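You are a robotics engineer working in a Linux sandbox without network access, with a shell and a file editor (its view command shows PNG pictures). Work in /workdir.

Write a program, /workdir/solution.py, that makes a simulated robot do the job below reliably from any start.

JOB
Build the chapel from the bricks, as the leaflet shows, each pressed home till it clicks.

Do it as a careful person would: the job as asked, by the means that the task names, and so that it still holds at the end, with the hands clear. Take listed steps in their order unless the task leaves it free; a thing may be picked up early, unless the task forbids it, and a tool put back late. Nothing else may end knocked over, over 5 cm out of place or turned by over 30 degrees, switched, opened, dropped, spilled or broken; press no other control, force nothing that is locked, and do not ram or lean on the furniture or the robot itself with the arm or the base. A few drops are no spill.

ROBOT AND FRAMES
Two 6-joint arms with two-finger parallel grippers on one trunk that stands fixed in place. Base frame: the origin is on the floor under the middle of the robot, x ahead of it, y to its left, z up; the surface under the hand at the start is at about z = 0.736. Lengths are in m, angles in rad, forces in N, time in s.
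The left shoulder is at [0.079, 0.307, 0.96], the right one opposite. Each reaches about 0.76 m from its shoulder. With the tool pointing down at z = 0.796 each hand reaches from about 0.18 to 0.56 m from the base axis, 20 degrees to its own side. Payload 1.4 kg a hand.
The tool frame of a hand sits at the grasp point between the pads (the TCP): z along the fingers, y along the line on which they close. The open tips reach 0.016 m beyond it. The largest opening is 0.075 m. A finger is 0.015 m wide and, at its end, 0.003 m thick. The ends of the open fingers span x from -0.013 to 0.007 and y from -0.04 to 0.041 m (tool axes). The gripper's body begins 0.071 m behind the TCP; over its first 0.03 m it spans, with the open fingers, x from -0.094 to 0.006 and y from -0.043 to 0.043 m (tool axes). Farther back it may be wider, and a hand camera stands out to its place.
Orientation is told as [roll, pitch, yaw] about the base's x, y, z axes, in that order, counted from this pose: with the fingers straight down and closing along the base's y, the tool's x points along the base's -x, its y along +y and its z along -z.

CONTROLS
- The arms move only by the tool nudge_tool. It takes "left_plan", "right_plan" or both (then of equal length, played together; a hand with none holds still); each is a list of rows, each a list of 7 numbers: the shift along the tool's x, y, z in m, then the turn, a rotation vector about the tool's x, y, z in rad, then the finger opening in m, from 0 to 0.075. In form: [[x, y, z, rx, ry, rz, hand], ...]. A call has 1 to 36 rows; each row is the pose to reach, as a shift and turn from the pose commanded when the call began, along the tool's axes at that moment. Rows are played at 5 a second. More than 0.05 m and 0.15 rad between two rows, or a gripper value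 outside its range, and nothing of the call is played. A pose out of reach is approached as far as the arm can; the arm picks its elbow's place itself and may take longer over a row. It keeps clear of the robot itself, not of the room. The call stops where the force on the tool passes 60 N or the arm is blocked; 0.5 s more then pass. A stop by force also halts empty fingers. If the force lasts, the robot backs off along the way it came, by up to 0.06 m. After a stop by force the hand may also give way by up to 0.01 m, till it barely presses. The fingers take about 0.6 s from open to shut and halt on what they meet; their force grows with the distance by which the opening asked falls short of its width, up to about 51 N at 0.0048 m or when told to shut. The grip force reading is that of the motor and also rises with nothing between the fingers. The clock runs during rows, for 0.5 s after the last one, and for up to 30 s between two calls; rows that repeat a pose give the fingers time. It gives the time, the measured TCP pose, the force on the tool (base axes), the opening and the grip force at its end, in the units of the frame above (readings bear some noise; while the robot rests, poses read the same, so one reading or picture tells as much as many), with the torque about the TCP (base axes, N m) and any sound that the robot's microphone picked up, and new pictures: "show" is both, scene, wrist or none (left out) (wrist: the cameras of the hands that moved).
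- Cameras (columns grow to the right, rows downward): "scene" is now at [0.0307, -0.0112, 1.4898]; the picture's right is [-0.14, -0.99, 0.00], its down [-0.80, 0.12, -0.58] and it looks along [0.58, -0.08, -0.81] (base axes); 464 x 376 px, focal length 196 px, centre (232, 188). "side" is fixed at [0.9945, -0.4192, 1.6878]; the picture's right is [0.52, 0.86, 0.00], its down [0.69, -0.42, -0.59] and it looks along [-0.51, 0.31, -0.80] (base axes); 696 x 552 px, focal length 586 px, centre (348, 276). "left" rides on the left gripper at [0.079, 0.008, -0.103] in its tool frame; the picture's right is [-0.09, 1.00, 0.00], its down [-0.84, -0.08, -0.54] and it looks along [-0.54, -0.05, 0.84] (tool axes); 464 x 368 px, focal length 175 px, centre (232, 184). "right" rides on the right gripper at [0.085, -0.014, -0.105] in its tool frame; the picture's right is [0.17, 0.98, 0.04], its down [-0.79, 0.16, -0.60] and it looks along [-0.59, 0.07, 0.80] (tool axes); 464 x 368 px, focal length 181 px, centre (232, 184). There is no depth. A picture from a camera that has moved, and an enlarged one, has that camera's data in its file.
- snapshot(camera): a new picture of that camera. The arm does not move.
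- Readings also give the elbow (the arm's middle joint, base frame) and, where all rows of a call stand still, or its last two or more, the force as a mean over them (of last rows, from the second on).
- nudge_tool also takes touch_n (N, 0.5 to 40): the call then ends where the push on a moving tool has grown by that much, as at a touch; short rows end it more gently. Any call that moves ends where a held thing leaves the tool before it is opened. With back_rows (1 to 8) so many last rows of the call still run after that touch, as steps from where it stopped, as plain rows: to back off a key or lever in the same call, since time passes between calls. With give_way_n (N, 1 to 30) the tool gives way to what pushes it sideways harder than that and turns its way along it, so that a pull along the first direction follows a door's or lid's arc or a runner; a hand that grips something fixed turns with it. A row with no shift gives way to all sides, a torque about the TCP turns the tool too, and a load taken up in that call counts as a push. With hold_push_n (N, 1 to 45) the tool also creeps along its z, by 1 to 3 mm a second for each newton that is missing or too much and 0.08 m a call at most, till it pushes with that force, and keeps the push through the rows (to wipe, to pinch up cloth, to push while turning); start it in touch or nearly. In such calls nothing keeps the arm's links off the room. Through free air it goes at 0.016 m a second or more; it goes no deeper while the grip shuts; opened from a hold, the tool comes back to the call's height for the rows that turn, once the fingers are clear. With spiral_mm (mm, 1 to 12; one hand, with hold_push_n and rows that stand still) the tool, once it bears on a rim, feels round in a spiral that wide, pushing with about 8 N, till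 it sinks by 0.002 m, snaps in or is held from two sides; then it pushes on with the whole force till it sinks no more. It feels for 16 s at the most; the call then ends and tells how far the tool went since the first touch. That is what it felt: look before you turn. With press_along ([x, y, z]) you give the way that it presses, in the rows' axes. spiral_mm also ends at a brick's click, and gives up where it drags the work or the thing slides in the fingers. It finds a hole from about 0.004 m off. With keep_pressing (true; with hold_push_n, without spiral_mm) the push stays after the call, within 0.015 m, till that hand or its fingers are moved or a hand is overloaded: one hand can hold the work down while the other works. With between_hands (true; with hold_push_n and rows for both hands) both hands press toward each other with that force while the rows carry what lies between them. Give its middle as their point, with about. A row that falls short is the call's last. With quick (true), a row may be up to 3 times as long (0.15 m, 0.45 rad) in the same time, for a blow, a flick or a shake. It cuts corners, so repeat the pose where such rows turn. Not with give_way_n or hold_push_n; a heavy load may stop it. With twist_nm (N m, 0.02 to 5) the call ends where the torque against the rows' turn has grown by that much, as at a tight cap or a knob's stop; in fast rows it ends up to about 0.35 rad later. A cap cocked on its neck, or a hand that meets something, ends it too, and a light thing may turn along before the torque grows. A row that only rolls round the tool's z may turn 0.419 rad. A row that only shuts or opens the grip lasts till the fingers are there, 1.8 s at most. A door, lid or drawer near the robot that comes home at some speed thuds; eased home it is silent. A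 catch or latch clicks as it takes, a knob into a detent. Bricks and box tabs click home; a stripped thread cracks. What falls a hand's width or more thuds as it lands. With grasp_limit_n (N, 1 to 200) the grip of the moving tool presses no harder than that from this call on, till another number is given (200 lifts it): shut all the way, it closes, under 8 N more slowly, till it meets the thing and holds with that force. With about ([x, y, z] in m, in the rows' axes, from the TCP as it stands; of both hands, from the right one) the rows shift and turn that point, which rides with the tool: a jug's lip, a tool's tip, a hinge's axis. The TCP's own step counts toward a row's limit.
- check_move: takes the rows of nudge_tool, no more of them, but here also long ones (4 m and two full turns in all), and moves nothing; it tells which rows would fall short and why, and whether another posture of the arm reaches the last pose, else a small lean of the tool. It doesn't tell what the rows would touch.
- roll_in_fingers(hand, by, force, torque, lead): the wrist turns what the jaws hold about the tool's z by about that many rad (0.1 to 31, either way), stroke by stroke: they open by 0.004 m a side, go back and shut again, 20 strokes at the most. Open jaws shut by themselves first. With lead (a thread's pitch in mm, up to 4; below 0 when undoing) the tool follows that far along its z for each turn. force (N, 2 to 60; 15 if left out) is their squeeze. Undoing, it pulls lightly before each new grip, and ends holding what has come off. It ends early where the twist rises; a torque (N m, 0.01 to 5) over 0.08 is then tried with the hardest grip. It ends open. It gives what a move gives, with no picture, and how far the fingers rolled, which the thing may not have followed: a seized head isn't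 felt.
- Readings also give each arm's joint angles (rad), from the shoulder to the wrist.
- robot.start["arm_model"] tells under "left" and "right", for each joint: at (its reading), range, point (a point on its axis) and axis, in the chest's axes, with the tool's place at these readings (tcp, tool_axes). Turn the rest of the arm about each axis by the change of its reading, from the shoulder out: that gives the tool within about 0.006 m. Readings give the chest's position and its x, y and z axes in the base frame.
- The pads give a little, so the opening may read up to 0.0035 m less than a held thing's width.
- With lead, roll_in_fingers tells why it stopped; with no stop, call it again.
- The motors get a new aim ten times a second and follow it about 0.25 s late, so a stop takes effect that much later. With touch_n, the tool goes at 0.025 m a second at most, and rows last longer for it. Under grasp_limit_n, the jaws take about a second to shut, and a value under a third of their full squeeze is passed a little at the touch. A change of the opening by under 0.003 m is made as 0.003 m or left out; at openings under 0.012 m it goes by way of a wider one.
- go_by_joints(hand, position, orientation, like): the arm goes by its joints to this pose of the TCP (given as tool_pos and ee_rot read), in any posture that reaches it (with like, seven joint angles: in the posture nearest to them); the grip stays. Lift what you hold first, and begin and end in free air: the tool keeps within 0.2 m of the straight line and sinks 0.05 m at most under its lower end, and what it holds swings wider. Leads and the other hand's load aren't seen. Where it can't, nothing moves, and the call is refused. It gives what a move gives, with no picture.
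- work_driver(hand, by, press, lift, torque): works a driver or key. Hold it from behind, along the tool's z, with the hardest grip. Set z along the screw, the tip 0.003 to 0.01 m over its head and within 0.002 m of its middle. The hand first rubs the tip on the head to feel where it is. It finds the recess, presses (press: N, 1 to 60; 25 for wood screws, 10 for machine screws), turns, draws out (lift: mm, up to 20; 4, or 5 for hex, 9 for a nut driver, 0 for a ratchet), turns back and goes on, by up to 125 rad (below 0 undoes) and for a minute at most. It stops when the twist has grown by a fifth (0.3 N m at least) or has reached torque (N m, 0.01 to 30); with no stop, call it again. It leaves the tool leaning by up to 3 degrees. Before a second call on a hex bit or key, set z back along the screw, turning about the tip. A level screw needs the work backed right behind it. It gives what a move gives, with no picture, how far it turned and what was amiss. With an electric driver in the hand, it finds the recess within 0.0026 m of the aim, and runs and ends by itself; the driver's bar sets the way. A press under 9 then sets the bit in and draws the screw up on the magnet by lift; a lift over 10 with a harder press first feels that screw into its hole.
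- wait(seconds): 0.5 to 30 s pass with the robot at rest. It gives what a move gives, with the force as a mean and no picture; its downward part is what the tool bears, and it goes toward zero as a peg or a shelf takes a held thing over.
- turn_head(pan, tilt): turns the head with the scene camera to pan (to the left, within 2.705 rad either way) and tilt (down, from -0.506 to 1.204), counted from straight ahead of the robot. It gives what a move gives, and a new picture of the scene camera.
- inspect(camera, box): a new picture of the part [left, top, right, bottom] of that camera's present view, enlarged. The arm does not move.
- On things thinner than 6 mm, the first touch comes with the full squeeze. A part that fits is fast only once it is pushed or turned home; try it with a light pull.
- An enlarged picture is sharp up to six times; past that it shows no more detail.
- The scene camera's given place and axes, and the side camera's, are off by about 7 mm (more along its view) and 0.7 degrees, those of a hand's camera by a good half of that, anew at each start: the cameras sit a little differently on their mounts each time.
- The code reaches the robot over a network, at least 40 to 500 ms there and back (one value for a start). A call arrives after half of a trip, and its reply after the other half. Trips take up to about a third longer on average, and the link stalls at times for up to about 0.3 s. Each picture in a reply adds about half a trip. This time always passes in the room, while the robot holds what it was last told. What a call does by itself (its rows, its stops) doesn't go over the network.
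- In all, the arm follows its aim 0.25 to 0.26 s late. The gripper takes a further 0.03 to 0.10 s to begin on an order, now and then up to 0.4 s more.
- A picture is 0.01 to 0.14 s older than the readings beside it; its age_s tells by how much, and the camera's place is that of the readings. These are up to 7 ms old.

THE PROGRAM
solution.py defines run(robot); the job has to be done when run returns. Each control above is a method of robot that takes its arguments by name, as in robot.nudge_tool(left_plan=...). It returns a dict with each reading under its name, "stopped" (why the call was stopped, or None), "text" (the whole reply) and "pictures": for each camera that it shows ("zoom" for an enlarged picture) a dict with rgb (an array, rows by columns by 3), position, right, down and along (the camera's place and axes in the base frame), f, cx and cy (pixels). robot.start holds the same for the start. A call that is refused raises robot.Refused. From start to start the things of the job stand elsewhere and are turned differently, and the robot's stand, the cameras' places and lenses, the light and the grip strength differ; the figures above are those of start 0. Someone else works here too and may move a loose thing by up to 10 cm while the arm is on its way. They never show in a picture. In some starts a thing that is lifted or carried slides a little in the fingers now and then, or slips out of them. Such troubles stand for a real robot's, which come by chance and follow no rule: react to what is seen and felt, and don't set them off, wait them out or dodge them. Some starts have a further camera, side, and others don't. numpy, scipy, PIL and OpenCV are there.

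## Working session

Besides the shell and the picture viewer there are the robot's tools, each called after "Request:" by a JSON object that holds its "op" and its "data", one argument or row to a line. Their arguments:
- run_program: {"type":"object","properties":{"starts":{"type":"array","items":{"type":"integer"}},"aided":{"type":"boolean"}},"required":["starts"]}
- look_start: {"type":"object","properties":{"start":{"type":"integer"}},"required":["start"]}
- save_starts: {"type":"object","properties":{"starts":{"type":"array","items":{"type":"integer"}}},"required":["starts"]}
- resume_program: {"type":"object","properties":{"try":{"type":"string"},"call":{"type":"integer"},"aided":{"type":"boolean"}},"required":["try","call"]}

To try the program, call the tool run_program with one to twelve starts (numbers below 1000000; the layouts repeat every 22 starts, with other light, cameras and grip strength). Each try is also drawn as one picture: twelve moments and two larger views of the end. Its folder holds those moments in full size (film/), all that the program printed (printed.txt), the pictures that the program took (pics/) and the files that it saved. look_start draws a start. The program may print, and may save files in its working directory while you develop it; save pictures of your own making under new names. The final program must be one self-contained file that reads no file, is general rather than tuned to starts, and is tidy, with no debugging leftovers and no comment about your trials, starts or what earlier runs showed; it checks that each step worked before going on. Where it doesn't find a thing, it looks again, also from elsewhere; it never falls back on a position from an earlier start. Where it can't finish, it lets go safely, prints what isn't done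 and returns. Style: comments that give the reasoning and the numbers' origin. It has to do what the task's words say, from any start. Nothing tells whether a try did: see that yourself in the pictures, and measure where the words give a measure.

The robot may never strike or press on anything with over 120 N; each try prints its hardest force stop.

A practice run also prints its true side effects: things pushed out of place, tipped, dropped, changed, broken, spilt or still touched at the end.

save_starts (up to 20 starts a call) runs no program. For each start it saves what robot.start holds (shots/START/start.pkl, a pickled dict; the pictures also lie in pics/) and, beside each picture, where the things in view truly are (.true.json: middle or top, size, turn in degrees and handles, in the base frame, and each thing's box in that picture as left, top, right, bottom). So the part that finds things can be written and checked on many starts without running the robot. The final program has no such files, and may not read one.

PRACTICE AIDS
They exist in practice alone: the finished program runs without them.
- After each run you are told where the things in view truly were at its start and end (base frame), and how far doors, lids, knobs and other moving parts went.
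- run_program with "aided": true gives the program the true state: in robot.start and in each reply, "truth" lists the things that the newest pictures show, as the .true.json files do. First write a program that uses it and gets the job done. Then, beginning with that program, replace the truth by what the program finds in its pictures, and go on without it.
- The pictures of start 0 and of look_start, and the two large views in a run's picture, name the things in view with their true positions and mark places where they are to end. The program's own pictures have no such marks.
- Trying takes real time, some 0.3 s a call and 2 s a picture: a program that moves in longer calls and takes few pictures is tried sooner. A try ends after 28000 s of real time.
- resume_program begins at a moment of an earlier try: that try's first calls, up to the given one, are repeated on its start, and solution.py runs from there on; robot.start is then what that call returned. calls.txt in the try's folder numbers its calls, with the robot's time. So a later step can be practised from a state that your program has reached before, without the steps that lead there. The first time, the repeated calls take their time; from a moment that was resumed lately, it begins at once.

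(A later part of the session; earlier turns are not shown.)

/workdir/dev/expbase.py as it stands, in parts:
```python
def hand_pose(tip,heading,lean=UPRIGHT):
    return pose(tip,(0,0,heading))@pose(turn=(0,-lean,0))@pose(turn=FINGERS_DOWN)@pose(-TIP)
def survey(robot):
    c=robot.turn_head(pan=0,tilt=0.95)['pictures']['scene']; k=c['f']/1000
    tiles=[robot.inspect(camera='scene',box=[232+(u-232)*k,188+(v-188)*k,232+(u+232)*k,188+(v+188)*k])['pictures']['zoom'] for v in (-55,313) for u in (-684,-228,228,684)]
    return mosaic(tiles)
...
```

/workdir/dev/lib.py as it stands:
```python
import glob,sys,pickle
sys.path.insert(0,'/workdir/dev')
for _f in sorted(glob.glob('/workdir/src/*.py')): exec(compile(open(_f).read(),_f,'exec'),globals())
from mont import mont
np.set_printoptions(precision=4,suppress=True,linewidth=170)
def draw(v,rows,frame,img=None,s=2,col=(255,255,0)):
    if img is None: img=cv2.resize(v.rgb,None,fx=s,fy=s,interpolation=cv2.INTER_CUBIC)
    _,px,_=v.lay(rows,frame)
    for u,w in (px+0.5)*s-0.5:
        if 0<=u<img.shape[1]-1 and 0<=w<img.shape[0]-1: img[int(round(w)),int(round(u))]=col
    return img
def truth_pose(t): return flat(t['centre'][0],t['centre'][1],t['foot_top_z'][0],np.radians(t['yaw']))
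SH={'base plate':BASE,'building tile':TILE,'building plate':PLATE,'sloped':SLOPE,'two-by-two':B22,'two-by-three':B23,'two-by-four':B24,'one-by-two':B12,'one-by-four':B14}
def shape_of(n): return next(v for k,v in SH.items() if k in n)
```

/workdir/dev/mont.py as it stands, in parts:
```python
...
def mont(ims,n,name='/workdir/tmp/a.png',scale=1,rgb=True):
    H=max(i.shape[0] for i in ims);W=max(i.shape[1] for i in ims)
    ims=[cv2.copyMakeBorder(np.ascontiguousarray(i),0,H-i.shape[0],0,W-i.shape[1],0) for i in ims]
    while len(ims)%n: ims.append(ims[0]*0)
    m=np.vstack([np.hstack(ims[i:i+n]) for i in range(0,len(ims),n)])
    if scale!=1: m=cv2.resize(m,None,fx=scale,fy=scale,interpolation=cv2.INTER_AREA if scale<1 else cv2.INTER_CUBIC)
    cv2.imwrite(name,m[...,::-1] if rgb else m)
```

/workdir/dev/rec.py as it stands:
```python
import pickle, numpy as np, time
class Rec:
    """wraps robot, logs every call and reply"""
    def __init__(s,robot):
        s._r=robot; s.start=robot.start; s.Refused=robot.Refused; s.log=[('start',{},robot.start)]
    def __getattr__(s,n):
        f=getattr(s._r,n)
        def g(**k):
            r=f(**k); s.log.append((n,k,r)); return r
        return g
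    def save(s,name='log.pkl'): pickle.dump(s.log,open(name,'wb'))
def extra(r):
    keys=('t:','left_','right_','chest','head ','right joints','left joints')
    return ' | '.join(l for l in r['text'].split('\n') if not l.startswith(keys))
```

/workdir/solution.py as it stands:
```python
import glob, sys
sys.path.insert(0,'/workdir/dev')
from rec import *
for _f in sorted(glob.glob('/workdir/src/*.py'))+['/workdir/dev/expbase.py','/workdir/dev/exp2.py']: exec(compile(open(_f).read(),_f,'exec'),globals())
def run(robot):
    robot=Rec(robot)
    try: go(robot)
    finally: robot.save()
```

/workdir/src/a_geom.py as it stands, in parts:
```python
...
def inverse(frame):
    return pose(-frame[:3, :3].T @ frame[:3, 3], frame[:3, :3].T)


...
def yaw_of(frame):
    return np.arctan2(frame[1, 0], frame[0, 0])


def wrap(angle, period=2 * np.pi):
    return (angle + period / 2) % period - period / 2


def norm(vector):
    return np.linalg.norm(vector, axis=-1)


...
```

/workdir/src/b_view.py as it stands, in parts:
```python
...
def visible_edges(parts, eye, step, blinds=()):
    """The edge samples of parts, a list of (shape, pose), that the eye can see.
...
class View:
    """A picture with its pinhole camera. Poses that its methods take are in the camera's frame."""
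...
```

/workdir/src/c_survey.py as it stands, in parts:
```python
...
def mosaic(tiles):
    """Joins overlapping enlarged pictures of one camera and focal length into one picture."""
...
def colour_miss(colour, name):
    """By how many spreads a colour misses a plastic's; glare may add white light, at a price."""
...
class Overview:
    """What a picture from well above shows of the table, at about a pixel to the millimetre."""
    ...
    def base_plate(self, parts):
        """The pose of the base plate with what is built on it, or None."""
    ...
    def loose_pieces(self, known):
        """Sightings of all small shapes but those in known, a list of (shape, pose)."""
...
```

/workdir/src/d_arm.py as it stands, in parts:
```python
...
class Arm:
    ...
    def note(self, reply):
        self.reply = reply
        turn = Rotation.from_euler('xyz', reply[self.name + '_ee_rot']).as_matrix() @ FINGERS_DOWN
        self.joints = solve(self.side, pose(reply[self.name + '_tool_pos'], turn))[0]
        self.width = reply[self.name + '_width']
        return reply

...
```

View /workdir/start0/pics/000_side.png

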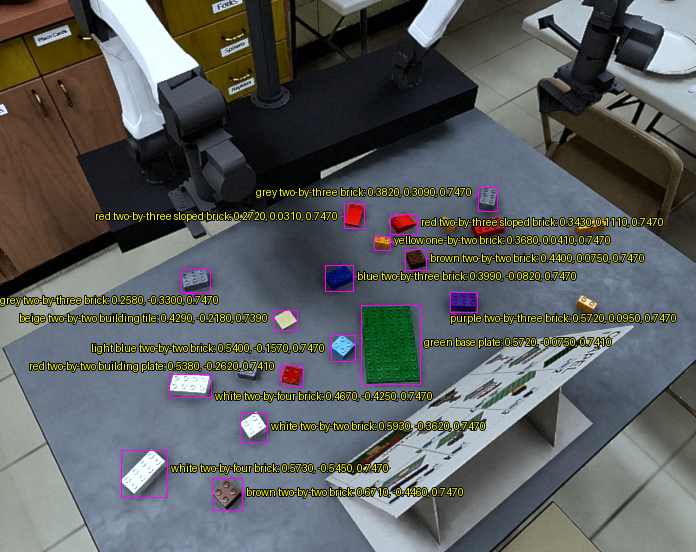

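View /workdir/start0/pics/000_scene.png

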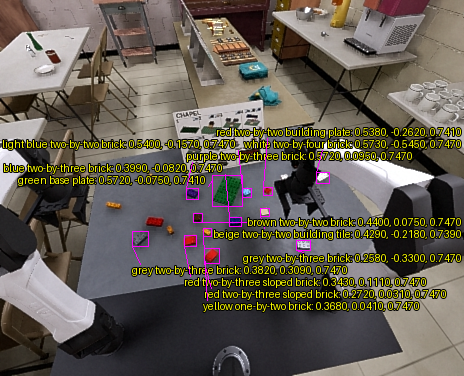

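```bash
cd /workdir; cat runs/013_start4/printed.txt | head -50; ls runs/013_start4 runs/013_start4/film; cat tmp/l.py; cat dev/mont.py; cat tmp/t2.py; ls shots; ls pics | head -30
```

```text
held white two-by-two brick 0.9 [ 1.1 -0.2 21.1  0.3 13.5  0. ]
touch [-0.1  3.7  3.9 -0.1  0.5 -0.1] [-1.9, 0.4, 4.3]
1 (1, 0) [-0.1  3.7  4.  -0.   0.5 -0. ] plate moved [ 0.2  0.3  0.2 -0.1 -0.1  0. ] [0.4, 0.3, 5.7] 
1 (-1, 0) [ 6.   3.4  4.8 -0.   0.4  0. ] plate moved [-0.1  0.   0.4 -0.  -0.  -0. ] [-1.5, -0.1, 0.4] 
1 (0, 1) [ 5.5  1.8  4.  -0.   0.5 -0.3] plate moved [ 0.1  1.6 -0.4 -0.   0.1 -0.2] [-0.4, 1.3, 0.8] 
1 (0, -1) [ 5.5  1.8  4.  -0.   0.5 -0.3] plate moved [-0.  -2.  -0.1  0.2  0.   0.2] [0.2, 0.6, 2.4] 
7 (1, 0) [ 5.5  1.8  3.9  0.1  0.2 -0.2] plate moved [ 1.2  1.  -0.9  0.  -0.2 -0.1] [0.2, -0.5, 13.3] 
7 (-1, 0) [ 6.6  1.7  4.2  0.   1.1 -0.3] plate moved [-1.3 -1.2  0.5 -0.   0.2  0.1] [-3.0, 0.6, 9.3] 
7 (0, 1) [ 6.6  1.7  4.2  0.1  1.1 -0.3] plate moved [ 0.7  3.3 -0.3  0.2 -0.1 -0.3] [-2.5, 1.7, 9.6] 
7 (0, -1) [ 6.6  1.7  4.2 -0.1  1.1 -0.3] plate moved [ 0.3 -3.7  0.  -0.3 -0.1  0.3] [-1.3, -1.8, 11.6] 
touch [ 0.6  0.   3.4 -0.1 -0.1 -0.1] [-0.5, -0.7, 1.9]
spiral 17.6 [ 0.7  0.1  2.1 -0.  -0.5 -0.1] plate moved [-0.   2.5 -0.1  0.  -0.  -0.4] [-2.5, 0.9, 8.3] the left tool went since the first touch: [-0.0001, -0.0004, -0.0007]
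open [ 0.8 -0.   2.  -0.3 -0.5 -0.2] [0.2, 0.0, 0.8] 
held grey two-by-three brick 0.92 [ 6.4 -0.2 24.4  0.3 14.4 -0.3]
touch [ 2.3 -1.1  9.2 -0.2 -0.3 -0.2] [-1.4, -0.5, 11.0]
spiral 17.0 [ 2.3 -1.1  9.2 -0.2 -0.4 -0.2] plate moved [-0.1  2.1  0.6  0.  -0.  -0.3] [-2.7, 0.9, 7.8] the left tool went since the first touch: [0.0, 0.0, 0.0]
open [ 1.9 -3.3  4.1  0.6  0.2  0.1] [-0.2, -0.4, 0.3] 
held white two-by-four brick 0.93 [ 6.8 -0.  24.1 -0.2 14.9 -0.1]
touch [10.   0.9  9.   1.  -3.8  0.7] [-2.3, 1.0, 10.5]
spiral 17.0 [10.4  0.8  8.8  0.9 -4.3  0.5] plate moved [-0.3  2.6  1.  -0.  -0.1 -0.3] [-1.4, 2.9, 10.7] the left tool went since the first touch: [0.0, 0.0, -0.0001]
open [ 9.9  3.9  3.   1.5 -1.8  0.9] [1.1, 0.1, 1.2] left hand out of reach, approached as far as the arm can: row 1 (row 1: the arm can't take that pose from this posture; short by 0.0 m and 0.052 rad)
runs/013_start4:
calls.txt
d001_sp.jpg
d002_sp.jpg
d003_sp.jpg
film
film.png
log.pkl
pics
printed.txt
solution.py

runs/013_start4/film:
00_0s.png
01_13s.png
02_20s.png
03_32s.png
04_43s.png
05_67s.png
06_72s.png
07_84s.png
08_107s.png
09_119s.png
10_127s.png
11_151s.png
import sys; sys.path.insert(0,'dev')
from lib import *
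from kin import rpy2R
np.set_printoptions(precision=1)
log=pickle.load(open(sys.argv[1]+'/log.pkl','rb')); a,b=int(sys.argv[2]),int(sys.argv[3]); h='right'
aim=None
for i,(n,k,r) in enumerate(log):
    if n=='go_by_joints': aim=pose(k['position'],rpy2R(k['orientation']))
    if n=='nudge_tool': row=k[h+'_plan'][-1]; aim=aim@pose(row[:3],row[3:6])
    if a<=i<=b and n!='inspect':
        T=pose(r[h+'_tool_pos'],rpy2R(r[h+'_ee_rot']))
        print(i,n,r['t'],T[:3,3]*1000,'meas-aim',(T[:3,3]-aim[:3,3])*1000,np.degrees(turn_of(T@inverse(aim))),r[h+'_wrist_force'],r[h+'_width'],[x for x in r if not x.startswith(('left','right','chest','head'))][2:])
print(log[int(sys.argv[4])][2]['text'])
import cv2,numpy as np
def mont(ims,n,name='/workdir/tmp/a.png',scale=1,rgb=True):
    H=max(i.shape[0] for i in ims);W=max(i.shape[1] for i in ims)
    ims=[cv2.copyMakeBorder(np.ascontiguousarray(i),0,H-i.shape[0],0,W-i.shape[1],0) for i in ims]
    while len(ims)%n: ims.append(ims[0]*0)
    m=np.vstack([np.hstack(ims[i:i+n]) for i in range(0,len(ims),n)])
    if scale!=1: m=cv2.resize(m,None,fx=scale,fy=scale,interpolation=cv2.INTER_AREA if scale<1 else cv2.INTER_CUBIC)
    cv2.imwrite(name,m[...,::-1] if rgb else m)
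import sys; sys.path.insert(0,'dev')
from lib import *
import time
ims=[]; out={}
for d in sorted(glob.glob(sys.argv[1] if len(sys.argv)>1 else 'runs/00[67]*')):
    log=pickle.load(open(d+'/log.pkl','rb')); TR=log[0][2]['truth']
    z=[r['pictures']['zoom'] for n,k,r in log if n=='inspect'][:8]
    t0=time.time(); pic=mosaic(z); v=View(pic)
    ov=Overview(pic,v.frame,0.741); B=ov.base_plate([(BASE,np.eye(4))]); ov.table=B[2,3]
    found=ov.loose_pieces([(BASE,B)])
    print(d,len(found),'%.1f'%(time.time()-t0),'minq',np.sort([s.quality for s in found])[:3].round(2), 'dz %.4f'%(B[2,3]-TR[0]['foot_top_z'][0]),B[:2,3]-TR[0]['centre'][:2],'maxmiss %.1f'%max(min(colour_miss(s.colour,n) for n in STOCK[s.shape]) for s in found))
    for s in found: s.name=None; s.cn=min(STOCK[s.shape],key=lambda n:colour_miss(s.colour,n))
    for t in TR[1:]:
        s=min(found,key=lambda s:norm(s.frame[:2,3]-t['centre'][:2]))
        e=s.frame[:2,3]-t['centre'][:2]; s.name=t['name']
        dy=np.degrees(wrap(yaw_of(s.frame)-np.radians(t['yaw']),min(np.pi,s.shape.period)))
        if norm(e)>0.035 or s.shape is not shape_of(t['name']) or abs(dy)>4 or not t['name'].startswith(s.cn): print('   BAD',t['name'],s.shape.name,s.cn,e,dy,s.quality)
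    rest=sorted(s.cn+' '+s.shape.name for s in found if s.name is None)
    if rest!=['grey 2x2 brick','red 2x4 brick','yellow 1x2 brick','yellow 1x2 brick','yellow 1x4 brick']: print('   rest',rest)
    img=v.rgb.copy(); img[~ov.bare]=img[~ov.bare]//2+np.uint8([60,0,60])
    for sh,F in [(s.shape,s.frame) for s in found]+[(BASE,B)]: draw(v,visible_edges([(sh,F)],v.frame[:3,3],0.001),inverse(v.frame),img,1)
    ims.append(img); out[d]=[('green base plate',BASE.name,B,None)]+[(s.name,s.shape.name,s.frame,s.colour) for s in found]
pickle.dump(out,open('tmp/found.pkl','wb'))
mont(ims[:6],2,scale=0.5)
0
1
10
11
12
13
14
15
16
17
18
19
2
20
21
22
23
24
25
3
4
44
45
5
6
7
8
9
```

```bash
cd /workdir; cat > dev/exp3.py <<'E'
def go(robot):
    arms=[Arm(robot,n) for n in SIDES]
    for a in arms:
        T=hand_pose(np.array([0.12,a.side*0.57,1.0]),a.side*1.35,0)
        a.note(robot.go_by_joints(hand=a.name,position=[0.12,a.side*0.57,1.0],orientation=[0,0,a.side*1.35]))
    pic=survey(robot)
    pickle.dump((pic,robot.start['truth']),open('survey.pkl','wb'))
    robot.log.clear()
E
sed -i 's/exp2.py/exp3.py/' solution.py; ls runs/006_start1; python -c "
import pickle
l=pickle.load(open('runs/006_start1/log.pkl','rb')); print([(n,k) for n,k,r in l[:5]])"
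```

```text
calls.txt
film
film.png
log.pkl
pics
printed.txt
solution.py
[('start', {}), ('go_by_joints', {'hand': 'left', 'position': [0.12, 0.57, 1.0], 'orientation': [0, 0, 1.35]}), ('go_by_joints', {'hand': 'right', 'position': [0.12, -0.57, 1.0], 'orientation': [0, 0, -1.35]}), ('turn_head', {'pan': 0, 'tilt': 0.95}), ('inspect', {'camera': 'scene', 'box': [32.95319999999998, 135.1961, 133.7804, 216.9009]})]
```

Request:
{"op": "run_program", "data": {
  "starts": [0,2,5,7,12,14,17,18,19,20,21],
  "aided": true
}}

```text
start 0: the program ran to its end; ended at 5 s after 11 calls; force stops 0; side effects: none; picture: runs/014_start0/film.png
truly, at the start (base frame, m): green base plate middle [0.572, -0.075, 0.741], turned -28.0 degrees; beige two-by-two building tile middle [0.429, -0.218, 0.739], turned 3.0 degrees; brown two-by-two brick middle [0.44, 0.075, 0.747], turned 77.0 degrees; grey two-by-three brick middle [0.382, 0.309, 0.747], turned -48.0 degrees; grey two-by-three brick middle [0.258, -0.33, 0.747], turned -103.0 degrees; blue two-by-three brick middle [0.399, -0.082, 0.747], turned 89.0 degrees; brown two-by-two brick middle [0.671, -0.446, 0.747], turned -164.0 degrees; purple two-by-three brick middle [0.572, 0.095, 0.747], turned 56.0 degrees; white two-by-four brick middle [0.467, -0.425, 0.747], turned -125.0 degrees; white two-by-four brick middle [0.573, -0.545, 0.747], turned -68.0 degrees; red two-by-three sloped brick middle [0.343, 0.111, 0.747], turned 89.0 degrees; white two-by-two brick middle [0.593, -0.362, 0.747], turned 6.0 degrees; red two-by-three sloped brick middle [0.272, 0.031, 0.747], turned -46.0 degrees; light blue two-by-two brick middle [0.54, -0.157, 0.747], turned 18.0 degrees; red two-by-two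 building plate middle [0.538, -0.262, 0.741], turned -134.0 degrees; yellow one-by-two brick middle [0.368, 0.041, 0.747], turned -133.0 degrees
truly, at the end (base frame, m): green base plate middle [0.572, -0.075, 0.741], turned -28.0 degrees; beige two-by-two building tile middle [0.429, -0.218, 0.739], turned 3.0 degrees; brown two-by-two brick middle [0.44, 0.075, 0.747], turned 77.0 degrees; grey two-by-three brick middle [0.382, 0.309, 0.747], turned -48.0 degrees; grey two-by-three brick middle [0.258, -0.33, 0.747], turned -103.0 degrees; blue two-by-three brick middle [0.399, -0.082, 0.747], turned 89.0 degrees; brown two-by-two brick middle [0.671, -0.446, 0.747], turned -164.0 degrees; purple two-by-three brick middle [0.572, 0.095, 0.747], turned 56.0 degrees; white two-by-four brick middle [0.467, -0.425, 0.747], turned -125.0 degrees; white two-by-four brick middle [0.573, -0.545, 0.747], turned -68.0 degrees; red two-by-three sloped brick middle [0.343, 0.111, 0.747], turned 89.0 degrees; white two-by-two brick middle [0.593, -0.362, 0.747], turned 6.0 degrees; red two-by-three sloped brick middle [0.272, 0.031, 0.747], turned -46.0 degrees; light blue two-by-two brick middle [0.54, -0.157, 0.747], turned 18.0 degrees; red two-by-two building plate middle [0.538, -0.262, 0.741], turned -134.0 degrees; yellow one-by-two brick middle [0.368, 0.041, 0.747], turned -133.0 degrees

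start 2: the program ran to its end; ended at 5 s after 11 calls; force stops 0; side effects: none; picture: runs/014_start2/film.png
truly, at the start (base frame, m): green base plate middle [0.422, 0.015, 0.751], turned 93.0 degrees; beige two-by-two building tile middle [0.564, 0.038, 0.749], turned 155.0 degrees; brown two-by-two brick middle [0.277, -0.092, 0.758], turned -11.0 degrees; grey two-by-three brick middle [0.365, 0.496, 0.758], turned 149.0 degrees; grey two-by-three brick middle [0.455, 0.299, 0.758], turned -98.0 degrees; blue two-by-three brick middle [0.449, -0.345, 0.758], turned -74.0 degrees; brown two-by-two brick middle [0.585, 0.241, 0.758], turned 98.0 degrees; purple two-by-three brick middle [0.605, -0.029, 0.758], turned -139.0 degrees; white two-by-four brick middle [0.374, -0.386, 0.758], turned -137.0 degrees; white two-by-four brick middle [0.515, -0.149, 0.758], turned -159.0 degrees; red two-by-three sloped brick middle [0.453, 0.447, 0.758], turned -108.0 degrees; white two-by-two brick middle [0.618, 0.079, 0.758], turned -164.0 degrees; red two-by-three sloped brick middle [0.542, -0.312, 0.758], turned -173.0 degrees; light blue two-by-two brick middle [0.543, 0.094, 0.758], turned -66.0 degrees; red two-by-two building plate middle [0.285, -0.153, 0.751], turned 72.0 degrees; yellow one-by-two brick middle [0.309, -0.251, 0.758], turned -97.0 degrees
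truly, at the end (base frame, m): green base plate middle [0.422, 0.015, 0.751], turned 93.0 degrees; beige two-by-two building tile middle [0.564, 0.038, 0.749], turned 155.0 degrees; brown two-by-two brick middle [0.277, -0.092, 0.758], turned -11.0 degrees; grey two-by-three brick middle [0.365, 0.496, 0.758], turned 149.0 degrees; grey two-by-three brick middle [0.455, 0.299, 0.758], turned -98.0 degrees; blue two-by-three brick middle [0.449, -0.345, 0.758], turned -74.0 degrees; brown two-by-two brick middle [0.585, 0.241, 0.758], turned 98.0 degrees; purple two-by-three brick middle [0.605, -0.029, 0.758], turned -139.0 degrees; white two-by-four brick middle [0.374, -0.386, 0.758], turned -137.0 degrees; white two-by-four brick middle [0.515, -0.149, 0.758], turned -159.0 degrees; red two-by-three sloped brick middle [0.453, 0.447, 0.758], turned -108.0 degrees; white two-by-two brick middle [0.618, 0.079, 0.758], turned -164.0 degrees; red two-by-three sloped brick middle [0.542, -0.312, 0.758], turned -173.0 degrees; light blue two-by-two brick middle [0.543, 0.094, 0.758], turned -66.0 degrees; red two-by-two building plate middle [0.285, -0.153, 0.751], turned 72.0 degrees; yellow one-by-two brick middle [0.309, -0.251, 0.758], turned -97.0 degrees

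start 5: the program ran to its end; ended at 5 s after 11 calls; force stops 0; side effects: none; picture: runs/014_start5/film.png
truly, at the start (base frame, m): green base plate middle [0.462, -0.058, 0.753], turned 164.0 degrees; beige two-by-two building tile middle [0.455, 0.034, 0.751], turned -145.0 degrees; brown two-by-two brick middle [0.341, -0.004, 0.759], turned -136.0 degrees; grey two-by-three brick middle [0.536, 0.115, 0.759], turned 81.0 degrees; grey two-by-three brick middle [0.369, 0.111, 0.759], turned 58.0 degrees; blue two-by-three brick middle [0.44, 0.32, 0.759], turned -65.0 degrees; brown two-by-two brick middle [0.679, -0.088, 0.759], turned -72.0 degrees; purple two-by-three brick middle [0.585, -0.125, 0.759], turned -157.0 degrees; white two-by-four brick middle [0.49, -0.451, 0.759], turned 180.0 degrees; white two-by-four brick middle [0.343, 0.396, 0.759], turned -169.0 degrees; red two-by-three sloped brick middle [0.344, -0.175, 0.759], turned -10.0 degrees; white two-by-two brick middle [0.683, -0.196, 0.759], turned -74.0 degrees; red two-by-three sloped brick middle [0.492, 0.189, 0.759], turned -165.0 degrees; light blue two-by-two brick middle [0.539, -0.202, 0.759], turned -153.0 degrees; red two-by-two building plate middle [0.453, -0.214, 0.753], turned 48.0 degrees; yellow one-by-two brick middle [0.711, 0.412, 0.759], turned 48.0 degrees
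truly, at the end (base frame, m): green base plate middle [0.462, -0.058, 0.753], turned 164.0 degrees; beige two-by-two building tile middle [0.455, 0.034, 0.751], turned -145.0 degrees; brown two-by-two brick middle [0.341, -0.004, 0.759], turned -136.0 degrees; grey two-by-three brick middle [0.536, 0.115, 0.759], turned 81.0 degrees; grey two-by-three brick middle [0.369, 0.111, 0.759], turned 58.0 degrees; blue two-by-three brick middle [0.44, 0.32, 0.759], turned -65.0 degrees; brown two-by-two brick middle [0.679, -0.088, 0.759], turned -72.0 degrees; purple two-by-three brick middle [0.585, -0.125, 0.759], turned -157.0 degrees; white two-by-four brick middle [0.49, -0.451, 0.759], turned 180.0 degrees; white two-by-four brick middle [0.343, 0.396, 0.759], turned -169.0 degrees; red two-by-three sloped brick middle [0.344, -0.175, 0.759], turned -10.0 degrees; white two-by-two brick middle [0.683, -0.196, 0.759], turned -74.0 degrees; red two-by-three sloped brick middle [0.492, 0.189, 0.759], turned -165.0 degrees; light blue two-by-two brick middle [0.539, -0.202, 0.759], turned -153.0 degrees; red two-by-two building plate middle [0.453, -0.214, 0.753], turned 48.0 degrees; yellow one-by-two brick middle [0.711, 0.412, 0.759], turned 48.0 degrees

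start 7: the program ran to its end; ended at 6 s after 11 calls; force stops 0; side effects: none; picture: runs/014_start7/film.png
truly, at the start (base frame, m): green base plate middle [0.498, 0.095, 0.754], turned 74.0 degrees; beige two-by-two building tile middle [0.607, 0.054, 0.752], turned 153.0 degrees; brown two-by-two brick middle [0.304, 0.082, 0.761], turned 84.0 degrees; grey two-by-three brick middle [0.283, -0.264, 0.761], turned -45.0 degrees; grey two-by-three brick middle [0.575, -0.072, 0.761], turned 58.0 degrees; blue two-by-three brick middle [0.574, -0.168, 0.761], turned 22.0 degrees; brown two-by-two brick middle [0.62, 0.343, 0.761], turned -22.0 degrees; purple two-by-three brick middle [0.25, 0.469, 0.761], turned 156.0 degrees; white two-by-four brick middle [0.368, 0.494, 0.761], turned -111.0 degrees; white two-by-four brick middle [0.707, 0.304, 0.761], turned -154.0 degrees; red two-by-three sloped brick middle [0.501, 0.249, 0.761], turned 59.0 degrees; white two-by-two brick middle [0.563, 0.418, 0.761], turned 45.0 degrees; red two-by-three sloped brick middle [0.582, -0.267, 0.761], turned 98.0 degrees; light blue two-by-two brick middle [0.467, -0.116, 0.761], turned 148.0 degrees; red two-by-two building plate middle [0.44, -0.053, 0.754], turned 55.0 degrees; yellow one-by-two brick middle [0.384, 0.164, 0.761], turned 113.0 degrees
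truly, at the end (base frame, m): green base plate middle [0.498, 0.095, 0.754], turned 74.0 degrees; beige two-by-two building tile middle [0.607, 0.054, 0.752], turned 153.0 degrees; brown two-by-two brick middle [0.304, 0.082, 0.761], turned 84.0 degrees; grey two-by-three brick middle [0.283, -0.264, 0.761], turned -45.0 degrees; grey two-by-three brick middle [0.575, -0.072, 0.761], turned 58.0 degrees; blue two-by-three brick middle [0.574, -0.168, 0.761], turned 22.0 degrees; brown two-by-two brick middle [0.62, 0.343, 0.761], turned -22.0 degrees; purple two-by-three brick middle [0.25, 0.469, 0.761], turned 156.0 degrees; white two-by-four brick middle [0.368, 0.494, 0.761], turned -111.0 degrees; white two-by-four brick middle [0.707, 0.304, 0.761], turned -154.0 degrees; red two-by-three sloped brick middle [0.501, 0.249, 0.761], turned 59.0 degrees; white two-by-two brick middle [0.563, 0.418, 0.761], turned 45.0 degrees; red two-by-three sloped brick middle [0.582, -0.267, 0.761], turned 98.0 degrees; light blue two-by-two brick middle [0.467, -0.116, 0.761], turned 148.0 degrees; red two-by-two building plate middle [0.44, -0.053, 0.754], turned 55.0 degrees; yellow one-by-two brick middle [0.384, 0.164, 0.761], turned 113.0 degrees

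start 12: the program ran to its end; ended at 8 s after 11 calls; force stops 0; side effects: none; picture: runs/014_start12/film.png
truly, at the start (base frame, m): green base plate middle [0.505, 0.018, 0.738], turned 141.0 degrees; beige two-by-two building tile middle [0.664, 0.031, 0.735], turned 41.0 degrees; brown two-by-two brick middle [0.52, -0.179, 0.744], turned -80.0 degrees; grey two-by-three brick middle [0.329, 0.38, 0.744], turned 163.0 degrees; grey two-by-three brick middle [0.404, 0.224, 0.744], turned -61.0 degrees; blue two-by-three brick middle [0.348, -0.34, 0.744], turned 61.0 degrees; brown two-by-two brick middle [0.383, 0.066, 0.744], turned -23.0 degrees; purple two-by-three brick middle [0.54, 0.197, 0.744], turned -82.0 degrees; white two-by-four brick middle [0.537, -0.401, 0.744], turned 168.0 degrees; white two-by-four brick middle [0.323, -0.079, 0.744], turned 43.0 degrees; red two-by-three sloped brick middle [0.598, 0.296, 0.744], turned 121.0 degrees; white two-by-two brick middle [0.591, 0.222, 0.744], turned 80.0 degrees; red two-by-three sloped brick middle [0.7, 0.319, 0.744], turned -124.0 degrees; light blue two-by-two brick middle [0.386, -0.032, 0.744], turned 171.0 degrees; red two-by-two building plate middle [0.64, -0.275, 0.738], turned -137.0 degrees; yellow one-by-two brick middle [0.629, -0.369, 0.744], turned 164.0 degrees
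truly, at the end (base frame, m): green base plate middle [0.505, 0.018, 0.738], turned 141.0 degrees; beige two-by-two building tile middle [0.664, 0.031, 0.735], turned 41.0 degrees; brown two-by-two brick middle [0.52, -0.179, 0.744], turned -80.0 degrees; grey two-by-three brick middle [0.329, 0.38, 0.744], turned 163.0 degrees; grey two-by-three brick middle [0.404, 0.224, 0.744], turned -61.0 degrees; blue two-by-three brick middle [0.348, -0.34, 0.744], turned 61.0 degrees; brown two-by-two brick middle [0.383, 0.066, 0.744], turned -23.0 degrees; purple two-by-three brick middle [0.54, 0.197, 0.744], turned -82.0 degrees; white two-by-four brick middle [0.537, -0.401, 0.744], turned 168.0 degrees; white two-by-four brick middle [0.323, -0.079, 0.744], turned 43.0 degrees; red two-by-three sloped brick middle [0.598, 0.296, 0.744], turned 121.0 degrees; white two-by-two brick middle [0.591, 0.222, 0.744], turned 80.0 degrees; red two-by-three sloped brick middle [0.7, 0.319, 0.744], turned -124.0 degrees; light blue two-by-two brick middle [0.386, -0.032, 0.744], turned 171.0 degrees; red two-by-two building plate middle [0.64, -0.275, 0.738], turned -137.0 degrees; yellow one-by-two brick middle [0.629, -0.369, 0.744], turned 164.0 degrees

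start 14: the program ran to its end; ended at 11 s after 11 calls; force stops 0; side effects: none; picture: runs/014_start14/film.png
truly, at the start (base frame, m): green base plate middle [0.293, -0.137, 0.749], turned 148.0 degrees; beige two-by-two building tile middle [0.273, -0.232, 0.747], turned -152.0 degrees; brown two-by-two brick middle [0.593, 0.238, 0.756], turned 59.0 degrees; grey two-by-three brick middle [0.395, -0.217, 0.756], turned 139.0 degrees; grey two-by-three brick middle [0.324, -0.004, 0.756], turned -124.0 degrees; blue two-by-three brick middle [0.668, 0.314, 0.756], turned 44.0 degrees; brown two-by-two brick middle [0.334, 0.144, 0.756], turned 34.0 degrees; purple two-by-three brick middle [0.517, -0.14, 0.756], turned 164.0 degrees; white two-by-four brick middle [0.434, -0.097, 0.756], turned 12.0 degrees; white two-by-four brick middle [0.645, 0.119, 0.756], turned -18.0 degrees; red two-by-three sloped brick middle [0.479, -0.444, 0.756], turned 57.0 degrees; white two-by-two brick middle [0.548, -0.331, 0.756], turned 122.0 degrees; red two-by-three sloped brick middle [0.597, -0.11, 0.756], turned -61.0 degrees; light blue two-by-two brick middle [0.427, -0.019, 0.756], turned 147.0 degrees; red two-by-two building plate middle [0.59, -0.26, 0.749], turned 113.0 degrees; yellow one-by-two brick middle [0.501, 0.084, 0.756], turned -29.0 degrees
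truly, at the end (base frame, m): green base plate middle [0.293, -0.137, 0.749], turned 148.0 degrees; beige two-by-two building tile middle [0.273, -0.232, 0.747], turned -152.0 degrees; brown two-by-two brick middle [0.593, 0.238, 0.756], turned 59.0 degrees; grey two-by-three brick middle [0.395, -0.217, 0.756], turned 139.0 degrees; grey two-by-three brick middle [0.324, -0.004, 0.756], turned -124.0 degrees; blue two-by-three brick middle [0.668, 0.314, 0.756], turned 44.0 degrees; brown two-by-two brick middle [0.334, 0.144, 0.756], turned 34.0 degrees; purple two-by-three brick middle [0.517, -0.14, 0.756], turned 164.0 degrees; white two-by-four brick middle [0.434, -0.097, 0.756], turned 12.0 degrees; white two-by-four brick middle [0.645, 0.119, 0.756], turned -18.0 degrees; red two-by-three sloped brick middle [0.479, -0.444, 0.756], turned 57.0 degrees; white two-by-two brick middle [0.548, -0.331, 0.756], turned 122.0 degrees; red two-by-three sloped brick middle [0.597, -0.11, 0.756], turned -61.0 degrees; light blue two-by-two brick middle [0.427, -0.019, 0.756], turned 147.0 degrees; red two-by-two building plate middle [0.59, -0.26, 0.749], turned 113.0 degrees; yellow one-by-two brick middle [0.501, 0.084, 0.756], turned -29.0 degrees

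start 17: the program ran to its end; ended at 9 s after 11 calls; force stops 0; side effects: none; picture: runs/014_start17/film.png
truly, at the start (base frame, m): green base plate middle [0.442, -0.087, 0.746], turned -100.0 degrees; beige two-by-two building tile middle [0.605, -0.353, 0.744], turned 68.0 degrees; brown two-by-two brick middle [0.619, -0.525, 0.752], turned 11.0 degrees; grey two-by-three brick middle [0.534, -0.259, 0.752], turned -66.0 degrees; grey two-by-three brick middle [0.602, -0.019, 0.752], turned -51.0 degrees; blue two-by-three brick middle [0.297, -0.467, 0.752], turned 175.0 degrees; brown two-by-two brick middle [0.42, 0.192, 0.752], turned 4.0 degrees; purple two-by-three brick middle [0.668, 0.222, 0.752], turned 75.0 degrees; white two-by-four brick middle [0.523, 0.034, 0.752], turned -157.0 degrees; white two-by-four brick middle [0.394, 0.314, 0.752], turned -149.0 degrees; red two-by-three sloped brick middle [0.423, -0.221, 0.752], turned -89.0 degrees; white two-by-two brick middle [0.64, -0.152, 0.752], turned 1.0 degrees; red two-by-three sloped brick middle [0.364, -0.223, 0.752], turned -84.0 degrees; light blue two-by-two brick middle [0.691, 0.016, 0.752], turned -108.0 degrees; red two-by-two building plate middle [0.421, -0.413, 0.746], turned -132.0 degrees; yellow one-by-two brick middle [0.44, 0.13, 0.752], turned 171.0 degrees
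truly, at the end (base frame, m): green base plate middle [0.442, -0.087, 0.746], turned -100.0 degrees; beige two-by-two building tile middle [0.605, -0.353, 0.744], turned 68.0 degrees; brown two-by-two brick middle [0.619, -0.525, 0.752], turned 11.0 degrees; grey two-by-three brick middle [0.534, -0.259, 0.752], turned -66.0 degrees; grey two-by-three brick middle [0.602, -0.019, 0.752], turned -51.0 degrees; blue two-by-three brick middle [0.297, -0.467, 0.752], turned 175.0 degrees; brown two-by-two brick middle [0.42, 0.192, 0.752], turned 4.0 degrees; purple two-by-three brick middle [0.668, 0.222, 0.752], turned 75.0 degrees; white two-by-four brick middle [0.523, 0.034, 0.752], turned -157.0 degrees; white two-by-four brick middle [0.394, 0.314, 0.752], turned -149.0 degrees; red two-by-three sloped brick middle [0.423, -0.221, 0.752], turned -89.0 degrees; white two-by-two brick middle [0.64, -0.152, 0.752], turned 1.0 degrees; red two-by-three sloped brick middle [0.364, -0.223, 0.752], turned -84.0 degrees; light blue two-by-two brick middle [0.691, 0.016, 0.752], turned -108.0 degrees; red two-by-two building plate middle [0.421, -0.413, 0.746], turned -132.0 degrees; yellow one-by-two brick middle [0.44, 0.13, 0.752], turned 171.0 degrees

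start 18: the program ran to its end; ended at 7 s after 11 calls; force stops 0; side effects: none; picture: runs/014_start18/film.png
truly, at the start (base frame, m): green base plate middle [0.593, -0.12, 0.742], turned 163.0 degrees; beige two-by-two building tile middle [0.347, -0.297, 0.74], turned 174.0 degrees; brown two-by-two brick middle [0.48, -0.251, 0.748], turned 119.0 degrees; grey two-by-three brick middle [0.577, -0.25, 0.748], turned -105.0 degrees; grey two-by-three brick middle [0.658, 0.057, 0.748], turned -45.0 degrees; blue two-by-three brick middle [0.396, -0.64, 0.748], turned 168.0 degrees; brown two-by-two brick middle [0.479, -0.024, 0.748], turned 140.0 degrees; purple two-by-three brick middle [0.555, -0.388, 0.748], turned 28.0 degrees; white two-by-four brick middle [0.297, -0.407, 0.748], turned -6.0 degrees; white two-by-four brick middle [0.461, -0.329, 0.748], turned 46.0 degrees; red two-by-three sloped brick middle [0.285, -0.29, 0.748], turned 37.0 degrees; white two-by-two brick middle [0.416, -0.116, 0.748], turned -77.0 degrees; red two-by-three sloped brick middle [0.304, -0.556, 0.748], turned 90.0 degrees; light blue two-by-two brick middle [0.427, 0.132, 0.748], turned -23.0 degrees; red two-by-two building plate middle [0.403, -0.202, 0.742], turned 70.0 degrees; yellow one-by-two brick middle [0.371, 0.158, 0.748], turned -48.0 degrees
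truly, at the end (base frame, m): green base plate middle [0.593, -0.12, 0.742], turned 163.0 degrees; beige two-by-two building tile middle [0.347, -0.297, 0.74], turned 174.0 degrees; brown two-by-two brick middle [0.48, -0.251, 0.748], turned 119.0 degrees; grey two-by-three brick middle [0.577, -0.25, 0.748], turned -105.0 degrees; grey two-by-three brick middle [0.658, 0.057, 0.748], turned -45.0 degrees; blue two-by-three brick middle [0.396, -0.64, 0.748], turned 168.0 degrees; brown two-by-two brick middle [0.479, -0.024, 0.748], turned 140.0 degrees; purple two-by-three brick middle [0.555, -0.388, 0.748], turned 28.0 degrees; white two-by-four brick middle [0.297, -0.407, 0.748], turned -6.0 degrees; white two-by-four brick middle [0.461, -0.329, 0.748], turned 46.0 degrees; red two-by-three sloped brick middle [0.285, -0.29, 0.748], turned 37.0 degrees; white two-by-two brick middle [0.416, -0.116, 0.748], turned -77.0 degrees; red two-by-three sloped brick middle [0.304, -0.556, 0.748], turned 90.0 degrees; light blue two-by-two brick middle [0.427, 0.132, 0.748], turned -23.0 degrees; red two-by-two building plate middle [0.403, -0.202, 0.742], turned 70.0 degrees; yellow one-by-two brick middle [0.371, 0.158, 0.748], turned -48.0 degrees

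start 19: the program ran to its end; ended at 6 s after 11 calls; force stops 0; side effects: none; picture: runs/014_start19/film.png
truly, at the start (base frame, m): green base plate middle [0.523, -0.159, 0.742], turned -28.0 degrees; beige two-by-two building tile middle [0.649, -0.295, 0.74], turned 169.0 degrees; brown two-by-two brick middle [0.526, -0.454, 0.748], turned -39.0 degrees; grey two-by-three brick middle [0.378, -0.571, 0.748], turned -78.0 degrees; grey two-by-three brick middle [0.596, 0.018, 0.748], turned 148.0 degrees; blue two-by-three brick middle [0.463, 0.336, 0.748], turned 70.0 degrees; brown two-by-two brick middle [0.37, -0.343, 0.748], turned -65.0 degrees; purple two-by-three brick middle [0.254, -0.261, 0.748], turned 114.0 degrees; white two-by-four brick middle [0.379, 0.184, 0.748], turned 21.0 degrees; white two-by-four brick middle [0.257, -0.423, 0.748], turned -87.0 degrees; red two-by-three sloped brick middle [0.258, 0.114, 0.748], turned 79.0 degrees; white two-by-two brick middle [0.717, 0.261, 0.748], turned 75.0 degrees; red two-by-three sloped brick middle [0.474, 0.035, 0.748], turned 123.0 degrees; light blue two-by-two brick middle [0.614, -0.373, 0.748], turned 11.0 degrees; red two-by-two building plate middle [0.398, -0.258, 0.742], turned -114.0 degrees; yellow one-by-two brick middle [0.482, -0.037, 0.748], turned 88.0 degrees
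truly, at the end (base frame, m): green base plate middle [0.523, -0.159, 0.742], turned -28.0 degrees; beige two-by-two building tile middle [0.649, -0.295, 0.74], turned 169.0 degrees; brown two-by-two brick middle [0.526, -0.454, 0.748], turned -39.0 degrees; grey two-by-three brick middle [0.378, -0.571, 0.748], turned -78.0 degrees; grey two-by-three brick middle [0.596, 0.018, 0.748], turned 148.0 degrees; blue two-by-three brick middle [0.463, 0.336, 0.748], turned 70.0 degrees; brown two-by-two brick middle [0.37, -0.343, 0.748], turned -65.0 degrees; purple two-by-three brick middle [0.254, -0.261, 0.748], turned 114.0 degrees; white two-by-four brick middle [0.379, 0.184, 0.748], turned 21.0 degrees; white two-by-four brick middle [0.257, -0.423, 0.748], turned -87.0 degrees; red two-by-three sloped brick middle [0.258, 0.114, 0.748], turned 79.0 degrees; white two-by-two brick middle [0.717, 0.261, 0.748], turned 75.0 degrees; red two-by-three sloped brick middle [0.474, 0.035, 0.748], turned 123.0 degrees; light blue two-by-two brick middle [0.614, -0.373, 0.748], turned 11.0 degrees; red two-by-two building plate middle [0.398, -0.258, 0.742], turned -114.0 degrees; yellow one-by-two brick middle [0.482, -0.037, 0.748], turned 88.0 degrees

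start 20: the program ran to its end; ended at 6 s after 11 calls; force stops 0; side effects: none; picture: runs/014_start20/film.png
truly, at the start (base frame, m): green base plate middle [0.453, -0.031, 0.749], turned 74.0 degrees; beige two-by-two building tile middle [0.234, -0.022, 0.747], turned 145.0 degrees; brown two-by-two brick middle [0.559, 0.144, 0.755], turned 20.0 degrees; grey two-by-three brick middle [0.282, -0.219, 0.755], turned 78.0 degrees; grey two-by-three brick middle [0.584, -0.179, 0.755], turned -24.0 degrees; blue two-by-three brick middle [0.732, 0.321, 0.755], turned 98.0 degrees; brown two-by-two brick middle [0.627, 0.189, 0.755], turned -36.0 degrees; purple two-by-three brick middle [0.571, -0.109, 0.755], turned -12.0 degrees; white two-by-four brick middle [0.439, 0.163, 0.755], turned -23.0 degrees; white two-by-four brick middle [0.497, -0.206, 0.755], turned 149.0 degrees; red two-by-three sloped brick middle [0.446, -0.415, 0.755], turned 15.0 degrees; white two-by-two brick middle [0.512, -0.343, 0.755], turned -132.0 degrees; red two-by-three sloped brick middle [0.522, -0.458, 0.755], turned 7.0 degrees; light blue two-by-two brick middle [0.613, 0.067, 0.755], turned -75.0 degrees; red two-by-two building plate middle [0.614, -0.32, 0.749], turned 15.0 degrees; yellow one-by-two brick middle [0.385, -0.243, 0.755], turned -67.0 degrees
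truly, at the end (base frame, m): green base plate middle [0.453, -0.031, 0.749], turned 74.0 degrees; beige two-by-two building tile middle [0.234, -0.022, 0.747], turned 145.0 degrees; brown two-by-two brick middle [0.559, 0.144, 0.755], turned 20.0 degrees; grey two-by-three brick middle [0.282, -0.219, 0.755], turned 78.0 degrees; grey two-by-three brick middle [0.584, -0.179, 0.755], turned -24.0 degrees; blue two-by-three brick middle [0.732, 0.321, 0.755], turned 98.0 degrees; brown two-by-two brick middle [0.627, 0.189, 0.755], turned -36.0 degrees; purple two-by-three brick middle [0.571, -0.109, 0.755], turned -12.0 degrees; white two-by-four brick middle [0.439, 0.163, 0.755], turned -23.0 degrees; white two-by-four brick middle [0.497, -0.206, 0.755], turned 149.0 degrees; red two-by-three sloped brick middle [0.446, -0.415, 0.755], turned 15.0 degrees; white two-by-two brick middle [0.512, -0.343, 0.755], turned -132.0 degrees; red two-by-three sloped brick middle [0.522, -0.458, 0.755], turned 7.0 degrees; light blue two-by-two brick middle [0.613, 0.067, 0.755], turned -75.0 degrees; red two-by-two building plate middle [0.614, -0.32, 0.749], turned 15.0 degrees; yellow one-by-two brick middle [0.385, -0.243, 0.755], turned -67.0 degrees

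start 21: the program ran to its end; ended at 8 s after 11 calls; force stops 0; side effects: none; picture: runs/014_start21/film.png
truly, at the start (base frame, m): green base plate middle [0.463, -0.053, 0.739], turned 116.0 degrees; beige two-by-two building tile middle [0.58, 0.155, 0.737], turned -48.0 degrees; brown two-by-two brick middle [0.425, 0.077, 0.746], turned -112.0 degrees; grey two-by-three brick middle [0.299, 0.291, 0.746], turned -155.0 degrees; grey two-by-three brick middle [0.366, 0.115, 0.746], turned 58.0 degrees; blue two-by-three brick middle [0.583, 0.015, 0.746], turned 179.0 degrees; brown two-by-two brick middle [0.287, -0.023, 0.746], turned -96.0 degrees; purple two-by-three brick middle [0.218, 0.165, 0.746], turned 18.0 degrees; white two-by-four brick middle [0.542, -0.181, 0.746], turned 140.0 degrees; white two-by-four brick middle [0.673, -0.236, 0.746], turned -33.0 degrees; red two-by-three sloped brick middle [0.454, -0.42, 0.746], turned -103.0 degrees; white two-by-two brick middle [0.474, -0.276, 0.746], turned 158.0 degrees; red two-by-three sloped brick middle [0.579, 0.241, 0.746], turned -162.0 degrees; light blue two-by-two brick middle [0.582, 0.416, 0.746], turned 53.0 degrees; red two-by-two building plate middle [0.377, -0.264, 0.739], turned -128.0 degrees; yellow one-by-two brick middle [0.497, 0.214, 0.746], turned 159.0 degrees
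truly, at the end (base frame, m): green base plate middle [0.463, -0.053, 0.739], turned 116.0 degrees; beige two-by-two building tile middle [0.58, 0.155, 0.737], turned -48.0 degrees; brown two-by-two brick middle [0.425, 0.077, 0.746], turned -112.0 degrees; grey two-by-three brick middle [0.299, 0.291, 0.746], turned -155.0 degrees; grey two-by-three brick middle [0.366, 0.115, 0.746], turned 58.0 degrees; blue two-by-three brick middle [0.583, 0.015, 0.746], turned 179.0 degrees; brown two-by-two brick middle [0.287, -0.023, 0.746], turned -96.0 degrees; purple two-by-three brick middle [0.218, 0.165, 0.746], turned 18.0 degrees; white two-by-four brick middle [0.542, -0.181, 0.746], turned 140.0 degrees; white two-by-four brick middle [0.673, -0.236, 0.746], turned -33.0 degrees; red two-by-three sloped brick middle [0.454, -0.42, 0.746], turned -103.0 degrees; white two-by-two brick middle [0.474, -0.276, 0.746], turned 158.0 degrees; red two-by-three sloped brick middle [0.579, 0.241, 0.746], turned -162.0 degrees; light blue two-by-two brick middle [0.582, 0.416, 0.746], turned 53.0 degrees; red two-by-two building plate middle [0.377, -0.264, 0.739], turned -128.0 degrees; yellow one-by-two brick middle [0.497, 0.214, 0.746], turned 159.0 degrees
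```

```bash
cd /workdir; cat > tmp/t5.py <<'E'
import sys; sys.path.insert(0,'dev')
from lib import *
import time,re
S={}
for d in sorted(glob.glob('runs/00[67]*')):
    log=pickle.load(open(d+'/log.pkl','rb')); z=[r['pictures']['zoom'] for n,k,r in log if n=='inspect'][:8]
    S[int(d.split('start')[1])]=(mosaic(z),log[0][2]['truth'])
for d in sorted(glob.glob('runs/014*')): S[int(d.split('start')[1])]=pickle.load(open(d+'/survey.pkl','rb'))
pickle.dump(S,open('tmp/surveys.pkl','wb'))
ims=[];out={}
for n in sorted(S):
    pic,TR=S[n]; t0=time.time(); v=View(pic)
    ov=Overview(pic,v.frame,0.741); B=ov.base_plate([(BASE,np.eye(4))]); ov.table=B[2,3]
    found=ov.loose_pieces([(BASE,B)])
    print(n,len(found),'%.1f'%(time.time()-t0),'minq',np.sort([s.quality for s in found])[:2].round(2), 'dz %.4f'%(B[2,3]-TR[0]['foot_top_z'][0]),B[:2,3]-TR[0]['centre'][:2],'maxmiss %.1f'%max(min(colour_miss(s.colour,n) for n in STOCK[s.shape]) for s in found))
    for s in found: s.name=None; s.cn=min(STOCK[s.shape],key=lambda n:colour_miss(s.colour,n))
    for t in TR[1:]:
        s=min(found,key=lambda s:norm(s.frame[:2,3]-t['centre'][:2]))
        e=s.frame[:2,3]-t['centre'][:2]; s.name=t['name']
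        dy=np.degrees(wrap(yaw_of(s.frame)-np.radians(t['yaw']),min(np.pi,s.shape.period)))
        if norm(e)>0.035 or s.shape is not shape_of(t['name']) or abs(dy)>4 or not t['name'].startswith(s.cn): print('   BAD',t['name'],s.shape.name,s.cn,e,dy,s.quality)
    rest=sorted(s.cn+' '+s.shape.name for s in found if s.name is None)
    if rest!=['grey 2x2 brick','red 2x4 brick','yellow 1x2 brick','yellow 1x2 brick','yellow 1x4 brick']: print('   rest',rest)
    img=v.rgb.copy(); img[~ov.bare]=img[~ov.bare]//2+np.uint8([60,0,60])
    for sh,F in [(s.shape,s.frame) for s in found]+[(BASE,B)]: draw(v,visible_edges([(sh,F)],v.frame[:3,3],0.001),inverse(v.frame),img,1)
    ims.append(img); out[n]=[(BASE.name,'green',B)]+[(s.shape.name,s.cn,s.frame) for s in found]
pickle.dump(out,open('tmp/found.pkl','wb'))
mont(ims,4,scale=0.25)
E
python tmp/t5.py
```

```text
0 20 5.6 minq [0.73 0.83] dz -0.0192 [-0.003   0.0042] maxmiss 3.4
1 20 5.5 minq [0.75 0.83] dz -0.0011 [ 0.0047 -0.007 ] maxmiss 1.7
2 20 6.3 minq [0.7  0.85] dz 0.0029 [-0.0147  0.0107] maxmiss 1.8
3 20 5.6 minq [0.79 0.8 ] dz 0.0052 [ 0.0131 -0.0081] maxmiss 2.5
4 20 4.9 minq [0.68 0.85] dz -0.0025 [-0.001  -0.0072] maxmiss 3.4
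5 21 5.4 minq [0.62 0.74] dz -0.0025 [-0.003  -0.0031] maxmiss 3.3
   rest ['grey 2x2 brick', 'red 2x3 sloped brick', 'red 2x4 brick', 'yellow 1x2 brick', 'yellow 1x2 brick', 'yellow 1x4 brick']
6 20 6.8 minq [0.68 0.87] dz -0.0037 [-0.0049 -0.0052] maxmiss 2.1
7 20 5.9 minq [0.66 0.83] dz 0.0056 [-0.0043  0.0008] maxmiss 4.1
8 20 5.1 minq [0.73 0.8 ] dz 0.0041 [0.0046 0.0151] maxmiss 2.2
9 20 5.7 minq [0.71 0.83] dz -0.0049 [-0.0031 -0.0055] maxmiss 2.4
10 20 6.4 minq [0.71 0.86] dz -0.0135 [-0.0092 -0.0022] maxmiss 2.4
11 20 5.9 minq [0.76 0.82] dz 0.0042 [-0.0031 -0.0031] maxmiss 1.9
12 20 7.0 minq [0.62 0.84] dz 0.0019 [ 0.0066 -0.0063] maxmiss 1.8
13 20 5.5 minq [0.79 0.83] dz -0.0119 [-0.0039  0.0071] maxmiss 2.8
14 20 6.3 minq [0.82 0.86] dz 0.0047 [-0.0013 -0.0014] maxmiss 3.0
   BAD white two-by-two brick 2x2 brick grey [ 0.0004 -0.0028] -0.08788980370473706 0.8616876530380949
15 20 6.8 minq [0.72 0.85] dz -0.0084 [ 0.0008 -0.0082] maxmiss 1.9
16 20 5.3 minq [0.69 0.86] dz -0.0041 [0.0059 0.0035] maxmiss 1.7
17 20 5.6 minq [0.7  0.85] dz -0.0306 [-0.0009  0.0059] maxmiss 3.0
18 20 6.1 minq [0.73 0.83] dz 0.0000 [-0.0052  0.0117] maxmiss 1.8
19 20 6.4 minq [0.68 0.83] dz 0.0042 [0.0012 0.0014] maxmiss 2.2
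20 20 6.2 minq [0.84 0.86] dz -0.0056 [ 0.0063 -0.008 ] maxmiss 2.4
21 20 5.8 minq [0.68 0.85] dz 0.0138 [-0.0042 -0.0046] maxmiss 2.7
```

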